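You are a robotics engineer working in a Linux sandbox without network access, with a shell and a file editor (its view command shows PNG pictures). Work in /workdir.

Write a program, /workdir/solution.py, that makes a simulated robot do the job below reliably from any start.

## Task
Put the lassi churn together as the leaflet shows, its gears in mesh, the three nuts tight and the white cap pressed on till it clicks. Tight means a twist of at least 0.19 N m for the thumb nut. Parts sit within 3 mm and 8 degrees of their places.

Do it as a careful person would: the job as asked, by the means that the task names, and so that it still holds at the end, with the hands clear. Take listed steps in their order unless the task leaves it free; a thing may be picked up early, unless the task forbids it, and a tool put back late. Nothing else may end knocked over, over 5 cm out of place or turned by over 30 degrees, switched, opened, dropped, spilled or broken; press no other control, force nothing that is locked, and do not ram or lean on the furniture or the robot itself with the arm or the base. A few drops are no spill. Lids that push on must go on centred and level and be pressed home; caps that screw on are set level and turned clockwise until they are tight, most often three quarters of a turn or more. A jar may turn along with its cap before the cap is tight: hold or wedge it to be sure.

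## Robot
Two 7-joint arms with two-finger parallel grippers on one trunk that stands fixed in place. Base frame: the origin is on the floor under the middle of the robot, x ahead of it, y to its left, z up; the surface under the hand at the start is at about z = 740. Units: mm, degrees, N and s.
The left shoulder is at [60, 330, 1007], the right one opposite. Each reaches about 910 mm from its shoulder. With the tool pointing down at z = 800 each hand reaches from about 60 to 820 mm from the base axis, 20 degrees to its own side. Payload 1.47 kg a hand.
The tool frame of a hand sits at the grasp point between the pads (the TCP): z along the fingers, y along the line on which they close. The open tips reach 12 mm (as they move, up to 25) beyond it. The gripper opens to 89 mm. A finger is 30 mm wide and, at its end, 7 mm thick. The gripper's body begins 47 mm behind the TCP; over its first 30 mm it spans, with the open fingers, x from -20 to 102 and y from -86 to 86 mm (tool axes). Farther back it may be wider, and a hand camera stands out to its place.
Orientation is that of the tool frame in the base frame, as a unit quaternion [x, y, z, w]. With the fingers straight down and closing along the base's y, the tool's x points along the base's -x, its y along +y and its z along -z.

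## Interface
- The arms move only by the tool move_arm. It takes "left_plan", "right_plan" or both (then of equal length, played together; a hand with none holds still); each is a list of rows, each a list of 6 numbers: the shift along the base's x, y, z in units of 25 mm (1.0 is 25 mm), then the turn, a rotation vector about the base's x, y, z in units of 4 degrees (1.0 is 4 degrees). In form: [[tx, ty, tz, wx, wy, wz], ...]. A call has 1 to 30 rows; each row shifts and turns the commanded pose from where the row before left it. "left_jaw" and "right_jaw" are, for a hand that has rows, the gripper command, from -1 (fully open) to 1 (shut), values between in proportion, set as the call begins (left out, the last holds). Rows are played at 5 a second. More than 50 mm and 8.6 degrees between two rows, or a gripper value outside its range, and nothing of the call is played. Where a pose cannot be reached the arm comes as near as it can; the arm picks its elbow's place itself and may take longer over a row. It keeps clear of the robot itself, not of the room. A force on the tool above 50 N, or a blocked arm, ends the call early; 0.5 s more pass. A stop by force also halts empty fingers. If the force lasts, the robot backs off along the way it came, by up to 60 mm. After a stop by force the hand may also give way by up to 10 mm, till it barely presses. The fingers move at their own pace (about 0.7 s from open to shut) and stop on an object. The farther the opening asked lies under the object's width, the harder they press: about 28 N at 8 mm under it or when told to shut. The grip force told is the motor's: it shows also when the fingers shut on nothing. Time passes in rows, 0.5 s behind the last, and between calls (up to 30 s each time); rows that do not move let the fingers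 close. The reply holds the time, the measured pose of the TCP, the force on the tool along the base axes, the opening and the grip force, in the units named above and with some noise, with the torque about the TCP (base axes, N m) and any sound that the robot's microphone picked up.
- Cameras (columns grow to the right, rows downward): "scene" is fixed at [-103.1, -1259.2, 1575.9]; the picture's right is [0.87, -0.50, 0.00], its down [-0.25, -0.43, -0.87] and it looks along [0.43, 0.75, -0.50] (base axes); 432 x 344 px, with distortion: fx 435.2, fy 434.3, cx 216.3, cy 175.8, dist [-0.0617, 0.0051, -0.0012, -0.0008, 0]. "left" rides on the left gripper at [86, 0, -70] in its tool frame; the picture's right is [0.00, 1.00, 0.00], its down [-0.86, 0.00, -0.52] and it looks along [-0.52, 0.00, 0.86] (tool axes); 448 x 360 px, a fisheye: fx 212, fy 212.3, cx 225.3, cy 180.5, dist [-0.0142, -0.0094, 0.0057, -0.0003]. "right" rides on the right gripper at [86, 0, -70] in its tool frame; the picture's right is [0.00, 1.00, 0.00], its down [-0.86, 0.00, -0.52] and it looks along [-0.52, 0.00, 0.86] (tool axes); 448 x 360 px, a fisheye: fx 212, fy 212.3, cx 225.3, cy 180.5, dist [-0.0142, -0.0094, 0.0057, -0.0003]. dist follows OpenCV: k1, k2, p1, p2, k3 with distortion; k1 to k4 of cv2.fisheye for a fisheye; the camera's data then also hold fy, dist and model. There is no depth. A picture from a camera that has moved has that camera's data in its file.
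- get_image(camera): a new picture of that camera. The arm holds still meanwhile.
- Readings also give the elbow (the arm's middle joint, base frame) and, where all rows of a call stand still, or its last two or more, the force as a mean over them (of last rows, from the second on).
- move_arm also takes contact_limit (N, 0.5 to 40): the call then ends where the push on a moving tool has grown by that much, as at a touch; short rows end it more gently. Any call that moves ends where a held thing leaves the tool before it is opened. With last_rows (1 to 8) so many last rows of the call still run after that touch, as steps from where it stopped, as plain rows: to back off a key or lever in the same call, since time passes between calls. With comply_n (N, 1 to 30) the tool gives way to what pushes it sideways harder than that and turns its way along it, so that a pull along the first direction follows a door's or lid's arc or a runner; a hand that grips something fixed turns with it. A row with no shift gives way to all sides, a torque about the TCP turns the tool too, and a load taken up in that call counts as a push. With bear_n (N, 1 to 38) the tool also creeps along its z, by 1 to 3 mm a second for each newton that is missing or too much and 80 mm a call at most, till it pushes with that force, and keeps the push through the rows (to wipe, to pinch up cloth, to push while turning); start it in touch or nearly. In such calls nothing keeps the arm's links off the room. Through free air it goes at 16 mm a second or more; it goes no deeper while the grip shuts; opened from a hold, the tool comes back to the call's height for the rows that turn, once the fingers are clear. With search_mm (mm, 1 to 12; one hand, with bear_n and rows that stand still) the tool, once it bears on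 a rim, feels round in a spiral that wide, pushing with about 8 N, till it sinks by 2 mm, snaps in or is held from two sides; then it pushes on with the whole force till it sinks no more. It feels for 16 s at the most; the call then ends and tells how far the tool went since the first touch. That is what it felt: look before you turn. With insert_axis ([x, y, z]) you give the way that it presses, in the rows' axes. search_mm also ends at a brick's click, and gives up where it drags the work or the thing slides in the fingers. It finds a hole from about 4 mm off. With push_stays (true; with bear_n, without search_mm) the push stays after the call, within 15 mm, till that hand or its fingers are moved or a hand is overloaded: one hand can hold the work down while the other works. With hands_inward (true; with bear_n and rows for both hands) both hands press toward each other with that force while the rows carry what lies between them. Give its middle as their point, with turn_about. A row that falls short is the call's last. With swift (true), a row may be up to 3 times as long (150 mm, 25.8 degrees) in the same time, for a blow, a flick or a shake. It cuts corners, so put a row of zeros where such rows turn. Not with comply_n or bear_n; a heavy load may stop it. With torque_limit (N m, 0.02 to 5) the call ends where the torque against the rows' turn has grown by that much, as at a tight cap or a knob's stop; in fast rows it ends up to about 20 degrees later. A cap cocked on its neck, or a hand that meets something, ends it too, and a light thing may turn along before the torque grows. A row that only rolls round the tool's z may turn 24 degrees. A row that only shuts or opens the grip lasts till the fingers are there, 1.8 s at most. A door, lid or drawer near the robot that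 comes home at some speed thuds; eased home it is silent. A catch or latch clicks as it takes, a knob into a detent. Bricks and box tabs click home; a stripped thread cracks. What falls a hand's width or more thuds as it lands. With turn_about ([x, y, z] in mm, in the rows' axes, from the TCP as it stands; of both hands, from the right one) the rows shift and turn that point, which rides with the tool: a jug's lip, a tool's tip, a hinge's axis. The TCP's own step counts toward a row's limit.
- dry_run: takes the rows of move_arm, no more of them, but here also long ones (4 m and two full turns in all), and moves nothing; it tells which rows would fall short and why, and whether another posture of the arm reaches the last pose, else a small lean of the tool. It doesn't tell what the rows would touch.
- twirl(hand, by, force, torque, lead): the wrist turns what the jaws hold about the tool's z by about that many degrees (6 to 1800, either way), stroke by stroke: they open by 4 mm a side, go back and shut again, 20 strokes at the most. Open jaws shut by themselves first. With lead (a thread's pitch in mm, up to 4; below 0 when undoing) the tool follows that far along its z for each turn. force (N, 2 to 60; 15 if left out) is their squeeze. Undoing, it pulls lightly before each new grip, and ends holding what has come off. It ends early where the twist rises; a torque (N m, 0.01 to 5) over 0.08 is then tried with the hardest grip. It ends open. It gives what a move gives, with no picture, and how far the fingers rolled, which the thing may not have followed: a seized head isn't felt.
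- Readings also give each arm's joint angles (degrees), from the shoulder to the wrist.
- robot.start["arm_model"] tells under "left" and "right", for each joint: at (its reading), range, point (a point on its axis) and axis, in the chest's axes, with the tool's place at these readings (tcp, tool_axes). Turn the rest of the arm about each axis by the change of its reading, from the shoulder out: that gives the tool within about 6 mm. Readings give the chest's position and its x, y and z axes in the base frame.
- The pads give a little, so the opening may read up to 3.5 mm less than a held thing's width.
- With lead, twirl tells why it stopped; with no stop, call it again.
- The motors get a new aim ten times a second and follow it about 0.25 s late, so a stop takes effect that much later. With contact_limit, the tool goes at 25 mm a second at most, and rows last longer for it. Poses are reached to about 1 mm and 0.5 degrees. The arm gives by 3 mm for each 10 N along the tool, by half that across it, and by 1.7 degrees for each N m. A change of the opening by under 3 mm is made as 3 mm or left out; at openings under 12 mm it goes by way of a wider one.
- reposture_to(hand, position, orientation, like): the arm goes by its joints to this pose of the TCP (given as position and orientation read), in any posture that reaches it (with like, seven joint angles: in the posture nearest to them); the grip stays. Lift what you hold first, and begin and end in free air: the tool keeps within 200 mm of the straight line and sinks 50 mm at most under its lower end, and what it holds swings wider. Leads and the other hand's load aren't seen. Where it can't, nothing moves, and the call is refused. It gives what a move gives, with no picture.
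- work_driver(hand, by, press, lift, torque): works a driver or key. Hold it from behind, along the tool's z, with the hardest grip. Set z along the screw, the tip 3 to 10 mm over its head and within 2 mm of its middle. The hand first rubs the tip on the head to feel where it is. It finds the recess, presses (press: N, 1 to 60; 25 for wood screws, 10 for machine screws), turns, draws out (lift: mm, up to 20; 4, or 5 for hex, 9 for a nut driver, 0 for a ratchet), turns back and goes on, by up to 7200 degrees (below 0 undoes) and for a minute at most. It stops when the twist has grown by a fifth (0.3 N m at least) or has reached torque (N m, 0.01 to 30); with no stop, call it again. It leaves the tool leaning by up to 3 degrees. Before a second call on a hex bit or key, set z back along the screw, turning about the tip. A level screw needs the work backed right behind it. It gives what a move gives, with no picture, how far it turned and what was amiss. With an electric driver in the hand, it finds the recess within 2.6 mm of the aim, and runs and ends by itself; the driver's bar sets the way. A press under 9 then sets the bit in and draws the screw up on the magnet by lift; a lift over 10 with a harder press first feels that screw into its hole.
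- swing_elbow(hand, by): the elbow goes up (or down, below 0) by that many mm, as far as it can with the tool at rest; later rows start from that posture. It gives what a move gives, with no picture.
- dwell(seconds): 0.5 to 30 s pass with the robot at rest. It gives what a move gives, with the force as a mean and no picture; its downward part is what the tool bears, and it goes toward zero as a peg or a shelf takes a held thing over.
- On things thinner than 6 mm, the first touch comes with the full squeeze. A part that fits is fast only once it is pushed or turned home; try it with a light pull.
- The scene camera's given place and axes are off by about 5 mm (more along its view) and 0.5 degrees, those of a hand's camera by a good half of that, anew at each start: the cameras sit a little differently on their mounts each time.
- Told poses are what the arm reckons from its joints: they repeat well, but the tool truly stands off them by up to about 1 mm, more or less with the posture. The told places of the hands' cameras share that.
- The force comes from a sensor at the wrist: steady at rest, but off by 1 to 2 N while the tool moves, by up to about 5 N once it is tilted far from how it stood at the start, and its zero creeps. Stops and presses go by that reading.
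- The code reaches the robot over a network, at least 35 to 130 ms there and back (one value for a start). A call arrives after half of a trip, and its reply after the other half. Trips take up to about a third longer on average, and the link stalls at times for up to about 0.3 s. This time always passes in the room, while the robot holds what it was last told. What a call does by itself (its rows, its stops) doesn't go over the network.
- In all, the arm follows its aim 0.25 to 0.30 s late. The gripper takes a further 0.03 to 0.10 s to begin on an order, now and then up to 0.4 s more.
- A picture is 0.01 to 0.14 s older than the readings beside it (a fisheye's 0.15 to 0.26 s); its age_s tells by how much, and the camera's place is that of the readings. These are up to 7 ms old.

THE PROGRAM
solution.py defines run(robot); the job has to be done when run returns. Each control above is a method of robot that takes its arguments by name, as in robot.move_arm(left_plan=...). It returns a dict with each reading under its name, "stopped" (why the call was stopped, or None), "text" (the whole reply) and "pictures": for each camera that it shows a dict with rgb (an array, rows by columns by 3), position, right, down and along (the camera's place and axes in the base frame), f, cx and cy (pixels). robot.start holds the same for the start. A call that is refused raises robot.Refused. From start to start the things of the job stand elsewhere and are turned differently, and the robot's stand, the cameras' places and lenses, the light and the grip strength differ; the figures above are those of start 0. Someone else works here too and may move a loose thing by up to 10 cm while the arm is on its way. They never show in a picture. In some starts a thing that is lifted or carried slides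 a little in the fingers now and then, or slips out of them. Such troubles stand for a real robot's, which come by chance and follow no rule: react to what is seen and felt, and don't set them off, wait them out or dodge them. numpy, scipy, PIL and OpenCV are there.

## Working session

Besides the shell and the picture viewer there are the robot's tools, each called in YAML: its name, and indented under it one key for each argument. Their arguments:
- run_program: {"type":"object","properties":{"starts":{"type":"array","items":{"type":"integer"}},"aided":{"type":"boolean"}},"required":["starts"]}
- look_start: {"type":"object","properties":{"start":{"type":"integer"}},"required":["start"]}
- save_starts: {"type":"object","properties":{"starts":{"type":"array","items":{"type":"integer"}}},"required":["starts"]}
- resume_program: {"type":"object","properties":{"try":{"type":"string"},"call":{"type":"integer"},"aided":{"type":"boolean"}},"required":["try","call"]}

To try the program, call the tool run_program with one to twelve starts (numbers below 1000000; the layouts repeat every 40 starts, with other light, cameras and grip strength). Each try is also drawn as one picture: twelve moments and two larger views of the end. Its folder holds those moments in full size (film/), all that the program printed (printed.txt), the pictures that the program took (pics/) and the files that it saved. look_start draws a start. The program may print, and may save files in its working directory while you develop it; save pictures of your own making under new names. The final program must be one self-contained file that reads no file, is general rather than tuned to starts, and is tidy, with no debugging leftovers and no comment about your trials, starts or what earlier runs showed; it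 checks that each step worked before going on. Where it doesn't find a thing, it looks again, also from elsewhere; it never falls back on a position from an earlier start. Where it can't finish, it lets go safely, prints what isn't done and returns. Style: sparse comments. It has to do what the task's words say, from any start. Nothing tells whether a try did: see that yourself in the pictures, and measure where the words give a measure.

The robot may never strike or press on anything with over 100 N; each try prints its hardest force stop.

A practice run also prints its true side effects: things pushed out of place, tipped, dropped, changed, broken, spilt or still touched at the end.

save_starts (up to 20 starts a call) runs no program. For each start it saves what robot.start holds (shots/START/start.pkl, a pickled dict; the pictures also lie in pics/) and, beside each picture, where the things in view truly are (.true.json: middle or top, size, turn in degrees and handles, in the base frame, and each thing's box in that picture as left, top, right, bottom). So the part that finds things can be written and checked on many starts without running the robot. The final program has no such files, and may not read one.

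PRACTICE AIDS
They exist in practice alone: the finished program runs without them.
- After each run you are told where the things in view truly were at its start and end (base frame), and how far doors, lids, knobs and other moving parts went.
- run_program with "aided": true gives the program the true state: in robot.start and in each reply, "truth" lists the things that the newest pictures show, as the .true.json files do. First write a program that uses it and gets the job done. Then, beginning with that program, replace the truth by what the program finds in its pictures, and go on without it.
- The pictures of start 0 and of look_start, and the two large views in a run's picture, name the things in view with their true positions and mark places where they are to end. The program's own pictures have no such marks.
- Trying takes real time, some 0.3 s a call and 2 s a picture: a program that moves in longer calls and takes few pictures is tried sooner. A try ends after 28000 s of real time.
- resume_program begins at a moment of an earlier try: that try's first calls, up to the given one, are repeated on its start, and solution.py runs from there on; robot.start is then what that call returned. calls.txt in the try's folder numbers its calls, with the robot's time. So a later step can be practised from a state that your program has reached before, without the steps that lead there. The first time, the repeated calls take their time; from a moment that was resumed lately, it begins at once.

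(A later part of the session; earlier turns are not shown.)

```bash
cd /workdir && cat src/j_job.py
```

```text
# ---------------------------------------------------------------- looking, carrying and handling

MOST_SURVEYS = 6


def lookouts(arm, turn_number):
    """Tool poses for views of the arm's half of the table."""
    outside, aside = np.sign(arm.shoulder[1]), polar(135 * turn_number, 60 * bool(turn_number))
    places = (450, 470), (650, 470), (650, 250), (450, 250), (450, 30), (630, 30)
    return [shift(*aside + [x, y * outside + 50, 960]) @ pointing((45 * (turn_number % 3) - 90) * outside) for x, y in places]


class Worker:
    """Finds, takes and puts down parts, with one arm at a time."""

    def __init__(self, robot):
        self.robot = robot
        self.arms = self.left, self.right = Arm(robot, 'left'), Arm(robot, 'right')
        self.bench = None
        self.focus = None  # where the next part is looked for first
        self.surveys = 0

    def begin(self):
        for arm in sorted(self.arms, key=lambda arm: abs(arm.pose[1, 3])):
            arm.swing(arm.rest)
        views = []
        for arm in self.arms:
            for goal in lookouts(arm, 0):
                arm.move(goal, pace=45, opening=89)
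                views.append(arm.look())
            arm.move(arm.rest, pace=45)
            own = [view for view in views if view.camera is arm.camera]
            calibrate(own)
            learn_colours(own)
        self.bench = Bench(views)

    def survey(self):
        """Looks the table over again, from other places each time."""
        self.surveys += 1
        views, room = [], Room(self.bench)
        for arm in [arm for arm in self.arms if not arm.held]:
            for base in lookouts(arm, self.surveys):
                tools = [shift(z=rise) @ base for rise in (-50, -25, 0, 25)]
                tools = [tool for tool in tools if room.hand_gap(tool, 89, 16) > 50 and arm.reaches(tool)]
                if tools:
                    self.travel(arm, tools[0], None if arm.opening > 87 else 89)
                    views.append(arm.look())
        if self.surveys % 2:
            self.bench.dismissed.clear()
        self.bench.take_stock(views)

    def park(self, *arms):
        for arm in arms:
            if np.linalg.norm(between(arm.aim, arm.rest)) > 10:
                self.carry(arm, arm.rest)

    def travel(self, arm, goal, opening=None):
        self.park(*[other for other in self.arms if other is not arm])
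        self.carry(arm, goal, opening)

    def carry(self, arm, goal, opening=None):
        far = apart(arm.aim[:3, 3], goal[:3, 3]) > 170
        route = plan_route(Room(self.bench), arm, goal, max(arm.opening, opening or 0), 900 if far else TABLE)
        stopped = arm.move(*route, pace=42)
        if not stopped and (far or abs(arm.joints - arm.posture(route[-1], roll_room=1)).max() > 20):
            stopped = arm.swing(route[-1])
        if not stopped and (opening is not None or np.linalg.norm(between(arm.aim, goal)) > 0.1):
            stopped = arm.move(goal, pace=20, opening=opening, rest=3 * (opening is not None))
        self.check_hold(arm)
        if stopped or np.linalg.norm(between(arm.pose, goal)) > 6:
            raise Mishap(f'the {arm.side} arm was held up on its way')

    def check_hold(self, arm):
        if arm.held and arm.opening < max(arm.grip.width - 6, arm.grip.width / 2):
            part, arm.held = Part(arm.held.kind, arm.pose @ arm.held.pose), None
            self.miss(part)
            raise Slip(f'the {part.kind} slipped out of the fingers')

    def miss(self, part):
        """Notes where to look first for a part that has got away."""
        self.focus = np.r_[part.middle[:2], self.bench.ground(part.middle)]
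        self.bench.dismissed.clear()
        self.bench.suspect(part.kind, self.focus)

    def look_at(self, arm, bases, points, others=()):
        """Two views of some points from different sides, taken near one of the tool poses `bases`."""
        room, opening = Room(self.bench), arm.opening if arm.held else 89
        steps = np.array(list(itertools.product((-120, -60, -30, 0, 30, 60), (-120, -75, -45, 0, 45, 75, 120), (0, 30, 65, 110))))
        tools = np.array([shift(*step) @ base for base in bases for step in apply(turn(z=heading_of(base)), steps)])
        costs = np.add.outer([0.001 * np.linalg.norm(between(arm.aim, base)[3:]) + 1 + base[2, 2] for base in bases],
                             np.linalg.norm(steps * [0.003, 0.002, 0.004], axis=1)).ravel()
        usable = arm.may_reach(tools)
        usable[usable] = room.hand_gap(tools[usable], opening, 16, arm.held) > 14.5
        trials = []
        for k in itertools.islice((k for k in np.argsort(costs) if usable[k] and arm.reaches(tools[k])), 150):
            sight = arm.sight.moved(tools[k], opening, arm.held)
            line = sight.pose[:3, 3] - points.mean(axis=0)
            trials.append((tools[k], 1.5 * sight.shows(points, others, 3).mean() - costs[k] - 0.001 * np.linalg.norm(line), unit(line)))
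        if not trials:
            raise Mishap(f'the {arm.side} arm has no view of {points.mean(axis=0).round()}')
        first, _, line = best_of(trials)
        second, _ = best_of((tool, merit + min(np.linalg.norm(other - line), 0.55) + tool[:3, 0] @ first[:3, 0])
                            for tool, merit, other in trials)
        views = []
        for tool in sorted((first, second), key=lambda tool: apart(tool[:3, 3], arm.aim[:3, 3])):
            self.travel(arm, tool, None if arm.opening > opening - 2 else opening)
            views.append(arm.look())
        return views

    def nearest_arms(self, point):
        return sorted(self.arms, key=lambda arm: max(apart(arm.shoulder, point), 560) - 40 * (apart(arm.aim[:3, 3], point) < 150)
                      + 0.1 * apart(arm.shoulder, point))

    def inspect(self, part):
        """Looks closely at a loose part and brings the bench up to date."""
        bench, middle = self.bench, part.middle
        bases = [shift(*middle[:2], max(middle[2] + 55, 830)) @ pointing(heading, pitch) @ shift(-15)
                 for heading in range(0, 360, 45) for pitch in (0, -25)]
        around = np.r_[middle + polar(ANY_WAY, part.shape.girth + 12), apply(part.pose, part.shape.bulk[:24])]
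        views = self.look_at(self.nearest_arms(middle)[0], bases, around, bench.built[:1] + bench.fitted('deck'))
        bench.measure(part, views)

    def locate(self, kind):
        while self.surveys < MOST_SURVEYS:
            for _ in range(6):
                candidates = self.bench.candidates(kind, self.focus)
                if not candidates:
                    break
                self.inspect(candidates[0])
                if candidates[0] in self.bench.loose and candidates[0].kind == kind:
                    return candidates[0]
            self.survey()
        raise Mishap(f'the {kind} is not to be seen')

    def take(self, arm, part, grip):
        tool = part.pose @ grip.hold
        back = way_in(tool)
        self.travel(arm, shift(*26 * back) @ tool, grip.opening)
        view = arm.look()
        pose, score = refit(part, [view], (3, 3, 0.1, 0.1, 0.1, 2), self.bench.boards[:part.kind == 'shaft'])
        if score < 0.2 or part.kind in PATCH and overlap(part.kind, pose, view) < (0.1 if part.kind in WHITE else 0.4):
            raise Mishap(f'the {part.kind} is no longer where it was')
        tool = pose @ grip.hold
        arm.move(shift(*20 * back) @ tool)
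        if self.lower(arm, tool, pace=4) > 2.5:
            arm.move(shift(*26 * back) @ tool)
            raise Mishap(f'the fingers do not get round the {part.kind}')
        arm.set_fingers(0)
        if not -4.5 < arm.opening - grip.width < 3:
            if arm.opening < 2 and part in self.bench.loose:
                self.bench.dismiss(part)
            arm.set_fingers(grip.opening)
            arm.move(shift(*26 * back) @ tool)
            raise Mishap(f'the fingers missed the {part.kind}')
        hold = inverse(arm.pose) @ tool
        arm.held, arm.grip = Part(part.kind, shift(hold[0, 3], 0, hold[2, 3]) @ inverse(grip.hold)), grip

    def pick_up(self, arm, part, grip):
        self.take(arm, part, grip)
        self.bench.loose.remove(part)
        arm.origin = arm.pose @ arm.held.pose
        view = arm.look().moved(np.eye(4), arm.opening)
        pose, arm.clarity = refit(arm.held, [view], (1.5, 1.5, 0.1, 0.1, 0.1, 2 if part.kind in PERIOD else 0.1), spread=1)
        if arm.clarity > 0.2 and apart(pose @ grip.hold[:, 3], arm.held.pose @ grip.hold[:, 3]) < 2.5:
            arm.held.pose = pose
        arm.rise(28, pace=7)
        self.check_hold(arm)

    def lower(self, arm, tool, pace=2.0, force=3):
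        """Goes toward a pose till the hand touches something; tells how far above it the hand stays."""
        for _ in range(3):
            before = arm.pose[2, 3]
            if not arm.move(tool, pace=pace, contact_limit=force) or min(before - arm.pose[2, 3], arm.pose[2, 3] - tool[2, 3] - 1) < 1.5:
                break
        self.check_hold(arm)
        return arm.pose[2, 3] - tool[2, 3]

    def let_go(self, arm, spare=9):
        part = Part(arm.held.kind, arm.pose @ arm.held.pose)
        arm.held = None
        arm.set_fingers(arm.grip.width + spare)
        arm.move(shift(*24 * way_in(arm.aim)) @ arm.aim, pace=8)
        return part

    def set_down(self, arm, goal):
        tool = goal @ arm.grip.hold
        self.travel(arm, shift(z=24) @ tool)
        self.lower(arm, tool, pace=3)
        self.bench.loose.append(self.let_go(arm, 20))
        self.focus = goal[:3, 3]

    def move_aside(self, part, shoulders=(), shun=None):
        """Stands a part on a roomy spot within reach of these shoulders; tells whether a way to do so was found."""
        room = Room(self.bench, [part])
        poses = [part.pose]
        if part.kind in REVERSIBLE and tilt_of(part.pose) > 60:
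            poses.append(reversed_pose(part.kind, part.pose))
        for arm in self.nearest_arms(part.middle):
            spots = self.bench.free_spots(part, [arm.shoulder, *shoulders], shun)
            for pose in poses:
                part.pose = pose
                for grip in itertools.islice(grips(part, room, arm, False), 60):
                    goal = plan_setting_down(part, room, arm, grip, spots)
                    if goal is not None:
                        self.pick_up(arm, part, grip)
                        self.set_down(arm, goal)
                        return True
        return False

    def unload(self):
        """Puts down whatever the hands hold, on a free spot or else where it came from."""
        for arm in self.arms:
            if arm.held:
                part = Part(arm.held.kind, arm.pose @ arm.held.pose)
                spots = self.bench.free_spots(part, [arm.shoulder]) * (part.kind != 'shaft')
                goal = plan_setting_down(part, Room(self.bench), arm, arm.grip, spots)
                self.set_down(arm, arm.origin if goal is None else goal)


# ---------------------------------------------------------------- the assembly

STEPS = ['shaft', 'star', 'sleeve', 'star', 'deck', 'small gear', 'middle gear', 'large gear',
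         'spacer', 'spacer', 'spacer', 'cover', 'nut', 'nut', 'nut', 'crank', 'cap']
# How far above its seat a part meets the peg or hole that it goes on.
ENTRY = {'shaft': 20, 'deck': 18, 'small gear': 14, 'middle gear': 13, 'large gear': 13, 'spacer': 32, 'cover': 35,
         'nut': 12, 'crank': 19, 'cap': 7}
ON_SHAFT = 'star', 'sleeve', 'deck'
SHAFT_LENGTH, THREAD, PITCH = 98.0, 7.5, 1.25
TIGHT = 0.19
REACH = 688.0


def meshing(gear, kind, place):
    """The pose at a place in which a gear of this kind meshes with another."""
    way = bearing(place - gear.pose[:3, 3])
    return shift(*place) @ turn(z=way + 180 + (180 + (way - yaw_of(gear.pose)) * TEETH[gear.kind]) / TEETH[kind])


class Assembler(Worker):
    accepted_strain = REACH + 12

    def work(self):
        self.begin()
        pot = self.bench.pot
        pot.pose = min((pot.pose, pot.pose @ turn(z=180)),
                       key=lambda pose: max(self.strain(pose), REACH - 15) + 0.05 * abs(wrap(yaw_of(pose) + 90)))
        for kind in STEPS:
            self.see_through(kind)

    def see_through(self, kind):
        bench, wanted = self.bench, self.bench.wanted(kind)
        self.focus, self.surveys = bench.boards[0].middle, 0
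        bench.dismissed.clear()
        for _ in range(16):
            try:
                self.unload()
                if self.strain(bench.pot.pose) > self.accepted_strain:
                    self.draw_pot()
                self.install(kind)
            except (Mishap, self.robot.Refused) as trouble:
                print(f'{kind}: {trouble}')
            if bench.wanted(kind) < wanted:
                return
            if self.surveys >= MOST_SURVEYS:
                break
        raise Mishap(f'the {kind} could not be fitted')

    def strain(self, pot):
        """How far the arms have to reach, at the most, with the pot in this pose."""
        right = [apart(self.right.shoulder, point) for point in apply(pot, STUDS)]
        left = [apart(self.left.shoulder, point) for point in apply(pot, [SPOUT, LARGE_PIN])]
        return max(right + left)

    def draw_pot(self):
        """Slides the pot along the table till every seat is within reach."""
        bench, pot = self.bench, self.bench.pot
        steps = lifted(np.mgrid[-240:61:10, -200:201:10].reshape(2, -1).T, 0)

        def in_the_way(step):
            track = pot.pose[:3, 3] + np.linspace(0.2, 1, 5)[:, None] * step
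            return [part for part in bench.loose if min(apart(part.middle, point) for point in track) < 92 + part.shape.girth]

        def trouble(step):
            rim = pot.pose[:3, 3] + polar(ANY_WAY, 87) + np.linspace(0.25, 1, 4)[:, None, None] * step
            return (np.linalg.norm(step) + 8 * max(self.strain(shift(*step) @ pot.pose) - REACH + 8, 0) + 70 * len(in_the_way(step))
                    + 60 * (bench.ground(rim) > TABLE).sum() + 1e4 * (rim[..., 0].min() < bench.front + 20))

        def lead(tool):
            return unit((tool - pot.pose)[:2, 3]) @ unit(step[:2]) - tool[2, 2]

        step = min(steps, key=trouble)
        self.accepted_strain = max(self.accepted_strain, self.strain(shift(*step) @ pot.pose) + 12) + 3
        if self.strain(pot.pose) < self.accepted_strain:
            return
        track = pot.pose[:2, 3] + np.linspace(0, 1, 6)[:, None, None, None] * step[:2]
        for part in in_the_way(step):
            self.inspect(part)
            if part in bench.loose and part.kind != 'shaft':
                self.move_aside(part, shun=lambda places: np.linalg.norm(places - track, axis=-1).min(axis=0) < 150)
        handle = (bench.fitted('deck') or [pot])[0]
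        room = Room(bench, [handle])
        for arm in self.nearest_arms(pot.middle):
            self.watch_churn(arm)
            for grip in sorted(itertools.islice(grips(handle, room, arm, True), 150), key=lambda grip: -lead(handle.pose @ grip.hold)):
                tool = handle.pose @ grip.hold
                if arm.reaches(*[shift(*share * step + lift * UP) @ tool for share, lift in ((0.5, 0), (1, 0), (1, 25))]):
                    self.take(arm, handle, grip)
                    start = arm.pose
                    arm.move(shift(*step) @ arm.aim, pace=5, contact_limit=25)
                    bench.shift_churn(shift(*(arm.pose - start)[:2, 3]))
                    self.let_go(arm, 20)
                    self.watch_churn(arm)
                    return
        raise Mishap('the pot cannot be drawn nearer')

    def watch_churn(self, arm):
        middle = apply(self.bench.pot.pose, RIM * UP)
        bases = [shift(*middle + 85 * UP) @ pointing(heading) @ shift(-30) for heading in range(0, 360, 45)]
        if not self.bench.measure_churn(self.look_at(arm, bases, middle + polar(ANY_WAY, 90)), True):
            self.survey()
            raise Mishap('the pot has been moved')

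    def seats(self, kind):
        """The poses in which the next part of this kind may sit."""
        bench = self.bench
        count, pot = len(bench.fitted(kind)), bench.pot.pose
        if kind == 'shaft':
            return [pot @ shift(z=5.7) @ turn(z=yaw) for yaw in QUARTERS]
        if kind == 'deck':
            return [pot @ shift(z=RIM + 4)]
        shaft = level(bench.fitted('shaft')[0].pose)
        if kind in ('star', 'sleeve'):
            seat = shaft @ shift(z=24.3 + 14 * len(bench.fitted('star')) + 16 * len(bench.fitted('sleeve')))
            return [seat @ turn(z=yaw) for yaw in (QUARTERS if kind == 'star' else ANY_WAY)]
        deck = bench.fitted('deck')[0].pose
        if kind == 'small gear':
            return [deck @ turn(z=yaw_of(shaft) - yaw_of(deck) + yaw) for yaw in QUARTERS]
        if kind in TEETH:
            seat = meshing(bench.built[-1], kind, apply(deck, MIDDLE_PIN if kind == 'middle gear' else LARGE_PIN))
            seats = [seat @ turn(z=yaw) for yaw in np.arange(0, 360, 360 / TEETH[kind])]
            return [seat for seat in seats if kind == 'middle gear' or abs(wrap(yaw_of(seat) - yaw_of(deck), 90)) <= 10]
        if kind in ('spacer', 'nut'):
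            return [deck @ shift(*STUDS[count] + 20 * (kind == 'nut') * UP) @ turn(z=yaw) for yaw in ANY_WAY]
        if kind == 'cover':
            return [deck @ shift(*LARGE_PIN + 16 * UP)]
        gear = shift(*apply(deck, LARGE_PIN)) @ turn(z=yaw_of(bench.fitted('large gear')[0].pose))
        if kind == 'crank':
            seats = [gear @ shift(z=32) @ turn(z=yaw) for yaw in QUARTERS]
            return sorted(seats, key=lambda seat: abs(wrap(yaw_of(seat) - yaw_of(deck) + 90)))
        return [gear @ shift(z=44.5) @ turn(z=yaw) for yaw in ANY_WAY]

    def entry(self, kind):
        return ENTRY.get(kind) or self.bench.fitted('shaft')[0].pose[2, 3] + SHAFT_LENGTH - self.seats(kind)[0][2, 3]

    def install(self, kind):
        """Fits the next part of this kind, or first makes it easier to take."""
        part = self.locate(kind)
        seats, room = self.seats(kind), Room(self.bench, [part])
        for choice in [seats[:1], seats] if kind == 'crank' else [seats]:
            for arm in self.nearest_arms(part.middle):
                plan = plan_fitting(part, room, arm, choice, self.entry(kind), 4 if kind in REVERSIBLE else 0)
                if plan:
                    self.pick_up(arm, part, plan[0])
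                    self.fit_held(arm, plan[1])
                    return
        fitter = min(self.arms, key=lambda arm: apart(arm.shoulder, part.middle) + 1e3 * (apart(arm.shoulder, seats[0][:3, 3]) > REACH + 10))
        if self.move_aside(part, [fitter.shoulder]):
            return
        for other in sorted(self.bench.loose, key=lambda other: apart(other.middle, part.middle) - other.shape.girth):
            if other is not part and other.kind != 'shaft' and apart(other.middle, part.middle) < 100 + other.shape.girth:
                self.inspect(other)
                if other not in self.bench.loose or self.move_aside(other, shun=lambda p: np.linalg.norm(p - part.middle[:2], axis=2) < 120):
                    return
        raise Mishap(f'there is no way to take the {kind}')

    def fit_held(self, arm, seat):
        kind = arm.held.kind
        try:
            for _ in range(3):
                seat = self.line_up(arm, seat)
                if self.insert(arm, seat):
                    break
                arm.rise((shift(z=self.entry(kind) + 8) @ seat @ inverse(arm.held.pose) - arm.aim)[2, 3], pace=5)
                self.check_hold(arm)
            else:
                raise Mishap(f'the {kind} does not go on')
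        except Slip:
            # What is lost right over its seat may well have dropped onto it.
            if kind in ('nut', 'cap') or apart(self.focus, Part(kind, seat).middle) > 8:
                raise
            self.bench.loose.pop()
            arm.rise(24, pace=8)
            arm.set_fingers(45)
        else:
            if kind == 'nut':
                self.tighten(arm)
            elif kind == 'cap':
                self.press_home(arm, seat)
            else:
                seat = shift(*seat[:3, 3]) @ turn(z=yaw_of(self.let_go(arm).pose))
        self.confirm(arm, Part(kind, seat))

    def line_up(self, arm, seat):
        """Measures the churn and the held part with the same camera, and brings the part over its seat."""
        bench, held = self.bench, arm.held
        entry = self.entry(held.kind)
        for lift in 16, 36:
            seat = min(self.seats(held.kind), key=lambda other: abs(wrap(yaw_of(other) - yaw_of(seat))))
            points = apply(seat, np.r_[polar(ANY_WAY[::2], 7) + entry * UP, polar(ANY_WAY[::2], 14) + (entry - 12) * UP])
            points = np.r_[points, apply(bench.pot.pose, polar(ANY_WAY[::3], 85) + RIM * UP)]
            views = self.look_at(arm, [shift(z=entry + lift) @ seat @ inverse(held.pose)], points)
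            if bench.measure_churn(views):
                break
        else:
            self.unload()
            self.survey()
            raise Mishap('the churn has been moved')
        self.measure_held(arm, views)
        seat = min(self.seats(held.kind), key=lambda other: abs(wrap(yaw_of(other) - yaw_of(seat))))
        self.travel(arm, shift(*self.mouth(held.kind) + (entry + 8) * UP) @ seat @ inverse(held.pose))
        return seat

    def measure_held(self, arm, views):
        """Finds how far the held part has slid down or swung between the pads."""
        held = arm.held
        in_hand = [view.moved(np.eye(4), view.opening) for view in views[-1:]]
        pivot, down = shift(z=tip_reach(arm.opening) - 5), -arm.aim[2, :3]
        swings = (0, -6, 6) if held.shape.radius > 45 else (0,)
        slack = 0.15 + 3 * abs(down[0]), 0.5, 3, 0.1, 2 if len(swings) > 1 else 0.1, 2 if held.kind in PERIOD else 0.1
        colour = None if held.kind in (*WHITE, 'deck') else held.colour
        trials = []
        for slide, swing in itertools.product((0, 1.5, 3, 4.5, 6, 8), swings):
            start = shift(*slide * down) @ pivot @ turn(y=swing) @ inverse(pivot) @ held.pose
            pose, score = fit(held.shape, start, in_hand, slack, colour, reaches=(2, 1, 0.5))
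            trials.append((pose, score - 0.03 * bool(slide or swing)))
        pose, score = best_of(trials)
        if score < 0.55 * arm.clarity or abs(between(held.pose, pose)[4]) > 8:
            raise Mishap(f'the {held.kind} has slid in the fingers')
        held.pose = pose

    def mouth(self, kind):
        """How far the free top of the shaft leans aside, for the parts that go over it."""
        if kind not in ON_SHAFT:
            return np.zeros(3)
        return self.bench.fitted('shaft')[0].pose[:3, 2] * [SHAFT_LENGTH, SHAFT_LENGTH, 0]

    def insert(self, arm, seat):
        """Lowers the held part onto its seat, feeling for the way where it is held up; tells whether it got there."""
        kind = arm.held.kind
        entry, rest = self.entry(kind), {'nut': THREAD, 'cap': 2}.get(kind, 0)

        def lower_to(height, pace=2.0):
            tool = shift(z=seat[2, 3] + height - 1.5 - (arm.aim @ arm.held.pose)[2, 3]) @ arm.aim
            return self.lower(arm, tool, pace, 3 if kind in ON_SHAFT else 6) - 1.5

        def try_steps(steps, height):
            start = arm.aim @ arm.held.pose
            for x, y, yaw in steps:
                arm.rise(3)
                arm.move(nudged(start, [x, y, 3, 0, 0, yaw]) @ inverse(arm.held.pose))
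                if lower_to(height) < 2.7:
                    return True
            return False

        ring = [(*polar(way, radius)[:2], 0) for radius in (1.7, 3.2) for way in np.arange(0, 350, 102 / radius)]
        if kind in ON_SHAFT:
            turns = [(0, 0, yaw) for yaw in (6, -6, 13, -13)] * (kind == 'star')
            if lower_to(entry - 5.5) > 2 and not try_steps(turns[:2] + ring + turns[2:], entry - 6.5):
                return False
            arm.move(shift(*(seat - arm.aim @ arm.held.pose)[:2, 3]) @ arm.aim, pace=1, contact_limit=3)
            if kind != 'deck':
                return lower_to(0, pace=4) < entry - 18
        left = lower_to(rest)
        if left > 2.5:
            self.measure_held(arm, [arm.look()])
            left = lower_to(rest)
        for _ in range(3):
            if left < 2.5:
                return True
            if kind in ('nut', 'cap'):
                return try_steps(ring, rest)
            if kind == 'crank' and 7 < left < 13:
                return try_steps([(0, 0, sense * yaw) for yaw in range(7, 45, 7) for sense in (1, -1)], rest)
            arm.play(np.zeros((3, 6)), bear_n=4, search_mm=3.5)
            before, left = left, lower_to(rest)
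            if kind in TEETH and left > max(before - 2, 2.5):
                step = 7 if kind == 'small gear' else 60 / TEETH[kind]
                return try_steps([(0, 0, sense * k * step) for k in (1, 2, 3) for sense in (1, -1)], rest)
        return left < 2.5

    def tighten(self, arm):
        """Runs the nut down its stud, stroke by stroke, till it bears the twist that is asked for."""
        width, turned = arm.grip.width, 0.0
        height = arm.aim[2, 3]
        arm.held = None
        try:
            for _ in range(14):
                arm.set_fingers(width + 12)
                arm.roll(arm.roll_room()[0])
                sunk = min(turned / 360 * PITCH, THREAD)
                arm.move(shift(*arm.aim[:2, 3], height - sunk) @ pointing(heading_of(arm.aim)))
                arm.set_fingers(0)
                if abs(arm.opening - width) > 3:
                    raise Mishap('the nut has come off its stud')
                before = arm.joints[6]
                resisted = arm.roll(arm.roll_room()[1], torque_limit=0.12)
                turned += abs(arm.joints[6] - before)
                if resisted and any(self.prove_tight(arm, width, TIGHT + spare) for spare in (0.03, 0.005)):
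                    return
            raise Mishap('the nut does not get tight')
        finally:
            arm.set_fingers(width + 12)
            arm.rise(24, pace=8)

    def prove_tight(self, arm, width, torque):
        arm.set_fingers(width + 12)
        arm.roll(arm.roll_room()[0])
        arm.set_fingers(0)
        if not arm.roll(90, spin=4, torque_limit=torque):
            return False
        # A stop by torque lets the wrist spring back, so the pads slip forward once more.
        arm.roll(120, spin=12)
        return True

    def press_home(self, arm, seat):
        """Presses the cap till it clicks, first as it is held, then with the shut fingers."""
        def clicked():
            return any(sound in arm.text for sound in ('snap', 'click'))

        arm.play(np.zeros((6, 6)), bear_n=18)
        done = clicked()
        cap = self.let_go(arm)
        for force in 28, 38, 38:
            if not done:
                arm.set_fingers(0)
                top = shift(*cap.pose[:2, 3], seat[2, 3] + cap.shape.high[2] - 1 + tip_reach(0)) @ pointing(heading_of(arm.aim))
                arm.move(shift(z=10) @ top)
                self.lower(arm, top)
                arm.play(np.zeros((10, 6)), bear_n=force)
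                done = clicked()
                arm.rise(20, pace=8, opening=40, rest=3)
        if not done:
            raise Mishap('the cap does not click')

    def confirm(self, arm, part):
        """Checks in a picture that the part sits where it should."""
        bench = self.bench
        others = bench.built[:1] if part.kind in ('shaft', 'star', 'sleeve') else bench.built[-4:]
        slack = {'shaft': (1, 1, 0.1, 2, 2, 1), 'crank': (2, 2, 0.1, 5, 5, 3)}.get(part.kind, (2, 2, 0.1, 0.1, 0.1, 3))
        if part.kind == 'crank':
            part.pose = part.pose @ turn(y=9)  # droops till the cap holds it
        views = [arm.look()]
        for _ in range(3):
            pose, score = refit(part, views, slack, others)
            coloured = part.kind not in PATCH or part.kind in WHITE or max(overlap(part.kind, pose, view) for view in views) > 0.35
            if score > 0.22 and coloured and apart(pose[:3, 3], part.pose[:3, 3]) < 4:
                if part.kind in TEETH or part.kind == 'deck':
                    part.pose = shift(*pose[:2, 3], part.pose[2, 3]) @ turn(z=yaw_of(pose))
                bench.built.append(part)
                return
            views = self.look_at(arm, [shift(z=10) @ arm.aim], apply(part.pose, part.shape.bulk[:40]), bench.built[:1])
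            on_pot = inverse(bench.pot.pose) @ part.pose
            bench.measure_churn(views, True)
            part.pose = bench.pot.pose @ on_pot
        self.miss(part)
        raise Mishap(f'the {part.kind} is not on its seat')

    def finish(self):
        for action in self.unload, lambda: self.park(*self.arms):
            try:
                action()
            except (Mishap, self.robot.Refused) as trouble:
                print(trouble)


def run(robot):
    assembler = Assembler(robot)
    try:
        assembler.work()
        print('The churn is put together.')
    except (Mishap, robot.Refused) as trouble:
        done = len(assembler.bench.built) - 1 if assembler.bench else 0
        print(f'Stopped: {trouble}. Not fitted: {", ".join(STEPS[done:])}.')
    if assembler.bench:
        assembler.finish()
```

```bash
cd /workdir && cat src/a_geom.py src/b_shape.py src/c_parts.py
```

```text
"""Assembles the lassi churn: shaft, whisk, deck, gears, spacers, cover, nuts, crank and cap.

Poses are 4 x 4 matrices in the base frame; lengths are in mm and angles in degrees.
"""
import copy
import functools
import itertools

import cv2
import numpy as np
from scipy import ndimage
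from scipy.spatial import ConvexHull
from scipy.spatial.transform import Rotation

UP = np.array([0.0, 0.0, 1.0])


# ---------------------------------------------------------------- geometry

def unit(v):
    return v / (np.linalg.norm(v, axis=-1, keepdims=True) + 1e-12)


def wrap(angle, period=360.0):
    return (angle + period / 2) % period - period / 2


def polar(angle, radius=1.0):
    a = np.radians(angle)
    return np.stack([radius * np.cos(a), radius * np.sin(a), 0 * a * radius], axis=-1)


def bearing(v):
    return np.degrees(np.arctan2(v[1], v[0]))


def shift(x=0.0, y=0.0, z=0.0):
    pose = np.eye(4)
    pose[:3, 3] = x, y, z
    return pose


def turn(x=0.0, y=0.0, z=0.0):
    pose = np.eye(4)
    pose[:3, :3] = cv2.Rodrigues(np.radians([x, y, z]))[0]
    return pose


def inverse(pose):
    back = np.eye(4)
    back[:3, :3] = pose[:3, :3].T
    back[:3, 3] = -pose[:3, 3] @ pose[:3, :3]
    return back


def apply(pose, points):
    return np.asarray(points, float) @ pose[:3, :3].T + pose[:3, 3]


def apply_each(poses, points):
    return points @ poses[..., :3, :3].swapaxes(-1, -2) + poses[..., None, :3, 3]


def nudged(pose, step):
    """The pose shifted by step[:3] and turned about its own origin by step[3:]."""
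    new = turn(*step[3:]) @ pose
    new[:3, 3] = pose[:3, 3] + step[:3]
    return new


def between(start, end):
    """The step that nudges start into end."""
    spin = Rotation.from_matrix(end[:3, :3] @ start[:3, :3].T).as_rotvec(degrees=True)
    return np.r_[end[:3, 3] - start[:3, 3], spin]


def yaw_of(pose):
    return np.degrees(np.arctan2(pose[1, 0] - pose[0, 1], pose[0, 0] + pose[1, 1]))


def tilt_of(pose):
    return np.degrees(np.arccos(np.clip(pose[2, 2], -1, 1)))


def level(pose):
    return shift(*pose[:3, 3]) @ turn(z=yaw_of(pose))


def apart(a, b):
    """Level distance between two points."""
    return float(np.hypot(a[0] - b[0], a[1] - b[1]))


def box_span(origin, rays, low, high):
    """Ray parameters at which rays enter and leave a box."""
    rays = np.where(abs(rays) < 1e-9, 1e-9, rays)
    a, b = (low - origin) / rays, (high - origin) / rays
    return np.minimum(a, b).max(axis=-1), np.maximum(a, b).min(axis=-1)


def box_distance(points, low, high):
    over = np.maximum(low - points, points - high)
    return np.linalg.norm(np.maximum(over, 0), axis=-1) + np.minimum(over.max(axis=-1), 0)


# ---------------------------------------------------------------- solid models

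class Prism:
    """A counter-clockwise outline drawn out from height z0 to z1."""

    def __init__(self, outline, z0, z1, bevel=0.0, plain=True):
        self.outline = np.array(outline, float)[:, :2]
        self.z0, self.z1, self.bevel = z0, z1, bevel
        self.plain = plain  # has the part's own colour
        self.circle = None

    def rim(self, pitch):
        """Evenly spaced points on the outline, and its direction at them."""
        sides = np.roll(self.outline, -1, axis=0) - self.outline
        ends = np.r_[0, np.cumsum(np.linalg.norm(sides, axis=1))]
        count = max(16, int(ends[-1] / pitch))
        along = (np.arange(count) + 0.5) * ends[-1] / count
        k = np.searchsorted(ends, along) - 1
        return self.outline[k] + unit(sides[k]) * (along - ends[k])[:, None], unit(sides[k])

    def corners(self):
        sides = unit(np.roll(self.outline, -1, axis=0) - self.outline)
        return self.outline[(sides * np.roll(sides, 1, axis=0)).sum(axis=1) < 0.7]


def disc(radius, z0, z1, at=(0, 0), **more):
    prism = Prism(polar(np.linspace(0, 360, int(32 + radius), endpoint=False), radius)[:, :2] + at[:2], z0, z1, **more)
    prism.circle = np.array(at[:2], float), radius
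    return prism


def block(length, width, z0, z1, at=(0, 0), **more):
    return Prism(np.array([[1, 1], [-1, 1], [-1, -1], [1, -1]]) * [length / 2, width / 2] + at[:2], z0, z1, **more)


def plate(circles, z0, z1, **more):
    points = np.vstack([polar(np.arange(0, 360, 4.0), r)[:, :2] + at[:2] for at, r in circles])
    return Prism(cv2.convexHull(points.astype(np.float32))[:, 0], z0, z1, **more)


def lifted(points, z):
    return np.c_[points, np.broadcast_to(z, len(points))]


class Shape:
    """Prisms with bores, kept as edge samples and as a map of the heights between which they are solid."""
    SKIN = 0.3

    def __init__(self, solids, bores=(), pitch=1.3, rounded=None):
        self.solids, self.bores, self.pitch = solids, bores, pitch
        self.rounded = rounded  # the height of a shoulder that shows only in silhouette
        corners = np.vstack([lifted(s.outline, z) for s in solids for z in (s.z0, s.z1)])
        self.low, self.high = corners.min(axis=0) - 1, corners.max(axis=0) + 1
        self.middle = (self.low + self.high) / 2
        self.radius = np.linalg.norm(corners - self.middle, axis=1).max()
        self.girth = np.linalg.norm((corners - self.middle)[:, :2], axis=1).max()
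        self.cell = 0.15 if self.radius < 60 else 0.3
        self._map_heights()
        self._sample_edges()
        self.cloud = np.vstack([lifted(s.rim(3.0)[0], z) for s in solids
                                for z in np.linspace(s.z0, s.z1, 2 + int((s.z1 - s.z0) / 6))])
        self.hull = self.cloud[ConvexHull(self.cloud).vertices]
        points = np.random.default_rng(0).uniform(self.low, self.high, (4000, 3))
        self.bulk = points[self.contains(points)][:300]

    def _footprint(self, prism, grow):
        size = np.ceil((self.high - self.low)[:2] / self.cell).astype(int) + 1
        mask = np.zeros(size[::-1], np.uint8)
        cv2.fillPoly(mask, [np.round((prism.outline - self.low[:2]) / self.cell * 16).astype(np.int32)], 1, shift=4)
        kernel = cv2.getStructuringElement(cv2.MORPH_ELLIPSE, (2 * round(self.SKIN / self.cell) + 1,) * 2)
        return (cv2.dilate if grow else cv2.erode)(mask, kernel).T > 0

    def _map_heights(self):
        masks = [self._footprint(s, False) for s in self.solids]
        self.floor = np.min([np.where(m, s.z0, 1e3) for m, s in zip(masks, self.solids)], axis=0)
        self.roof = np.max([np.where(m, s.z1, -1e3) for m, s in zip(masks, self.solids)], axis=0)
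        for bore in self.bores:
            mask = self._footprint(bore, True)
            from_above = mask & (self.roof <= bore.z1 + 0.01)
            self.roof[from_above] = np.minimum(self.roof[from_above], bore.z0)
            self.floor[mask & ~from_above] = bore.z1

    def contains(self, points):
        i = np.clip(((points[..., 0] - self.low[0]) / self.cell + 0.5).astype(int), 0, self.roof.shape[0] - 1)
        j = np.clip(((points[..., 1] - self.low[1]) / self.cell + 0.5).astype(int), 0, self.roof.shape[1] - 1)
        return (points[..., 2] < self.roof[i, j] - self.SKIN) & (points[..., 2] > self.floor[i, j] + self.SKIN)

    def _sample_edges(self):
        rows = []
        for prism, sense in [(s, 1) for s in self.solids] + [(b, -1) for b in self.bores]:
            rim, along = prism.rim(self.pitch)
            out = sense * along[:, ::-1] * [1, -1]
            for z, up in (prism.z0, -1), (prism.z1, 1):
                around = [self.contains(lifted(rim + side * out, z + rise)) for side in (-0.7, 0.7) for rise in (-0.6, 0.6)]
                real = np.sum(around, axis=0) % 2 == 1
                points = lifted(rim - prism.bevel * out, z - up * prism.bevel)
                rows.append(lifted(np.c_[points, lifted(along, 0)], prism.plain)[real])
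            for corner in prism.corners():
                rows.append(np.array([[*corner, z, 0, 0, 1, prism.plain] for z in self._heights(prism)]).reshape(-1, 7))
        self.fixed_edges = np.vstack(rows)

    def _heights(self, prism):
        return np.arange(prism.z0 + 1.2, prism.z1 - 1.0, self.pitch)

    def hit(self, eye, points, beyond=False):
        """Which of the sight lines to these points pass through the solid, before the point or also beyond it."""
        rays = unit(points - eye)
        near, far = box_span(eye, rays, self.low, self.high)
        near = np.maximum(near, 0)
        if not beyond:
            far = np.minimum(far, np.linalg.norm(points - eye, axis=1) - 1.0)
        result = far > near
        if result.any():
            near, far, rays = near[result], far[result], rays[result]
            steps = np.linspace(0, 1, int(np.clip((far - near).max() / 0.8, 3, 110)))
            depth = near[:, None] + (far - near)[:, None] * steps
            result[result] = self.contains(eye + rays[:, None] * depth[..., None]).any(axis=1)
        return result

    def edges(self, eye):
        """Edge points seen from eye, their directions, and the side (+1, -1) on which the part ends there, else 0."""
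        rows = [self.fixed_edges]
        for prism in self.solids:
            if prism.circle and apart(eye, prism.circle[0]) > 1.05 * prism.circle[1]:
                at, radius = prism.circle
                half = np.degrees(np.arccos(radius / apart(eye, at)))
                for side in polar(bearing(eye[:2] - at) + np.array([-half, half]), radius)[:, :2] + at:
                    rows.append(np.array([[*side, z, 0, 0, 1, prism.plain] for z in self._heights(prism)]).reshape(-1, 7))
        rows = np.vstack(rows)
        across = np.cross(unit(rows[:, :3] - eye), rows[:, 3:6])
        keep = (np.linalg.norm(across, axis=1) > 0.3) & ~self.hit(eye, rows[:, :3])
        rows, across = rows[keep], 1.2 * unit(across[keep])
        left, right = (self.hit(eye, rows[:, :3] + s * across, True) for s in (-1, 1))
        keep = (rows[:, 2] != self.rounded) | (left != right)
        return rows[keep, :3], rows[keep, 3:6], ((left * 1.0 - right) * rows[:, 6])[keep]


# ---------------------------------------------------------------- the churn

def toothed(count, height):
    pitch_radius = 1.5 * count
    flank = [(pitch_radius - 3.85, 2.0), (pitch_radius - 0.4, 2.0), (pitch_radius + 2.6, 0.72)]
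    tooth = np.array([(r, -w, 0) for r, w in flank] + [(r, w, 0) for r, w in flank[::-1]])
    return Prism(np.vstack([apply(turn(z=360 * k / count), tooth) for k in range(count)]), 0, height)


EARS = np.array([[95, 0, 0], [-95, 0, 0.0]])
STUDS = np.array([[-34, 30, 0], [60, 48, 0], [20, -52, 0.0]])
LARGE_PIN, MIDDLE_PIN, SPOUT = np.array([[51.3, 0, 0], [16.5, 28.8, 0], [-48, -28, 0.0]])
RIM = 86.0
HOLDER, KNOB = np.array([[115, 100, 1.0], [68, 0, 0]])
TEETH = {'small gear': 10, 'middle gear': 12, 'large gear': 18}
SHAPES = {
    'pot': Shape([disc(82, 0, RIM)] + [block(24, 24, 82, 86, 0.98 * at) for at in EARS]
                 + [disc(4, 86, 97, at, bevel=1) for at in EARS], [disc(78.3, 3, RIM)], pitch=2.0),
    'shaft': Shape([disc(3.5, 0, 20), disc(9, 20, 24), block(8, 8, 24, 98)]),
    'star': Shape([disc(12, 0, 14), block(58, 6.4, 1, 13), block(6.4, 58, 1, 13)], [block(8.8, 8.8, 0, 14)]),
    'sleeve': Shape([disc(11, 0, 16, bevel=0.4)], [disc(6, 0, 16, bevel=0.3)]),
    'deck': Shape([plate([((0, 0), 85)] + [(at, 11) for at in EARS], -5, 0), disc(15.2, 0, 14, SPOUT)]
                  + [disc(3.9, 0, 32, at, bevel=0.6, plain=False) for at in STUDS]
                  + [disc(3.9, 0, 13, at, bevel=0.8, plain=False) for at in (LARGE_PIN, MIDDLE_PIN)],
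                  [disc(6, -5, 0), disc(11.9, -5, 14, SPOUT)] + [disc(4.3, -5, 0, at) for at in EARS], pitch=2.0),
    'small gear': Shape([toothed(10, 9), disc(9.5, 9, 14, bevel=0.2)], [block(8.6, 8.6, 0, 14)]),
    'middle gear': Shape([toothed(12, 9), disc(9.5, 9, 14, bevel=0.2)], [disc(4.3, 0, 14)]),
    'large gear': Shape([toothed(18, 9), disc(8, 9, 30), block(8, 8, 30, 42), disc(2.9, 42, 51, bevel=0.4)]),
    'spacer': Shape([disc(8, 0, 16, bevel=0.3)], [disc(4.4, 0, 16, bevel=0.2)]),
    'cover': Shape([plate([(at - LARGE_PIN, 14) for at in STUDS] + [((0, 0), 20)], 0, 4, plain=False), disc(14, 4, 16)],
                   [disc(4.4, 0, 4, at - LARGE_PIN, plain=False) for at in STUDS] + [disc(8.5, 0, 16)], pitch=1.6),
    'nut': Shape([disc(12.1, 4, 14, bevel=0.2), disc(7.5, 0, 4)], [disc(3.7, 0, 14, bevel=0.4)]),
    'crank': Shape([disc(10.5, 0, 12), block(68, 13.5, 8, 12, KNOB / 2), disc(8.5, 8, 25, KNOB), disc(9.7, 25, 38.8, KNOB, bevel=1)],
                   [block(8.8, 8.8, 0, 12)]),
    'cap': Shape([disc(9, 0, 12), disc(7, 12, 15.5)], [disc(3.2, 0, 10)], rounded=12),
    'gear board': Shape([block(320, 290, -10, 0), disc(12, 0, 21, HOLDER), disc(5.5, 0, 8, (-45, -45))]
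                        + [disc(3.5, 0, 7, at) for at in ((-45, 0), (-45, 50), (-45, 100), (-110, -100))], pitch=5),
    'deck board': Shape([block(330, 290, -10, 0), block(24, 12, 0, 8, (-95, -115))]
                        + [block(120, 10, 0, 8, (-90, y)) for y in (35, 105)], pitch=5),
}
PAINT = {'star': 'brown', 'sleeve': 'white cream steel', 'cap': 'white cream steel', 'small gear': 'orange', 'middle gear': 'green',
         'large gear': 'blue', 'spacer': 'black', 'nut': 'brass', 'crank': 'red', 'deck': 'cream white',
         'gear board': 'wood', 'deck board': 'wood'}
# The least turn about its axis that leaves a part looking the same; round parts have none.
PERIOD = {'pot': 180, 'shaft': 90, 'star': 90, 'deck': 360, 'small gear': 180, 'middle gear': 30, 'large gear': 180,
          'cover': 360, 'crank': 360}
COUNT = {'star': 2, 'spacer': 3, 'nut': 3}
REVERSIBLE = 'star', 'sleeve', 'spacer'


class Part:
    def __init__(self, kind, pose, sure=True):
        self.become(kind, pose, sure)

    def become(self, kind, pose, sure=True):
        self.kind, self.pose = kind, pose
        self.shape, self.colour = SHAPES[kind], PAINT.get(kind)
        self.sure = sure  # the pose is measured, not guessed from a patch of colour

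    @property
    def middle(self):
        return apply(self.pose, self.shape.middle)
```

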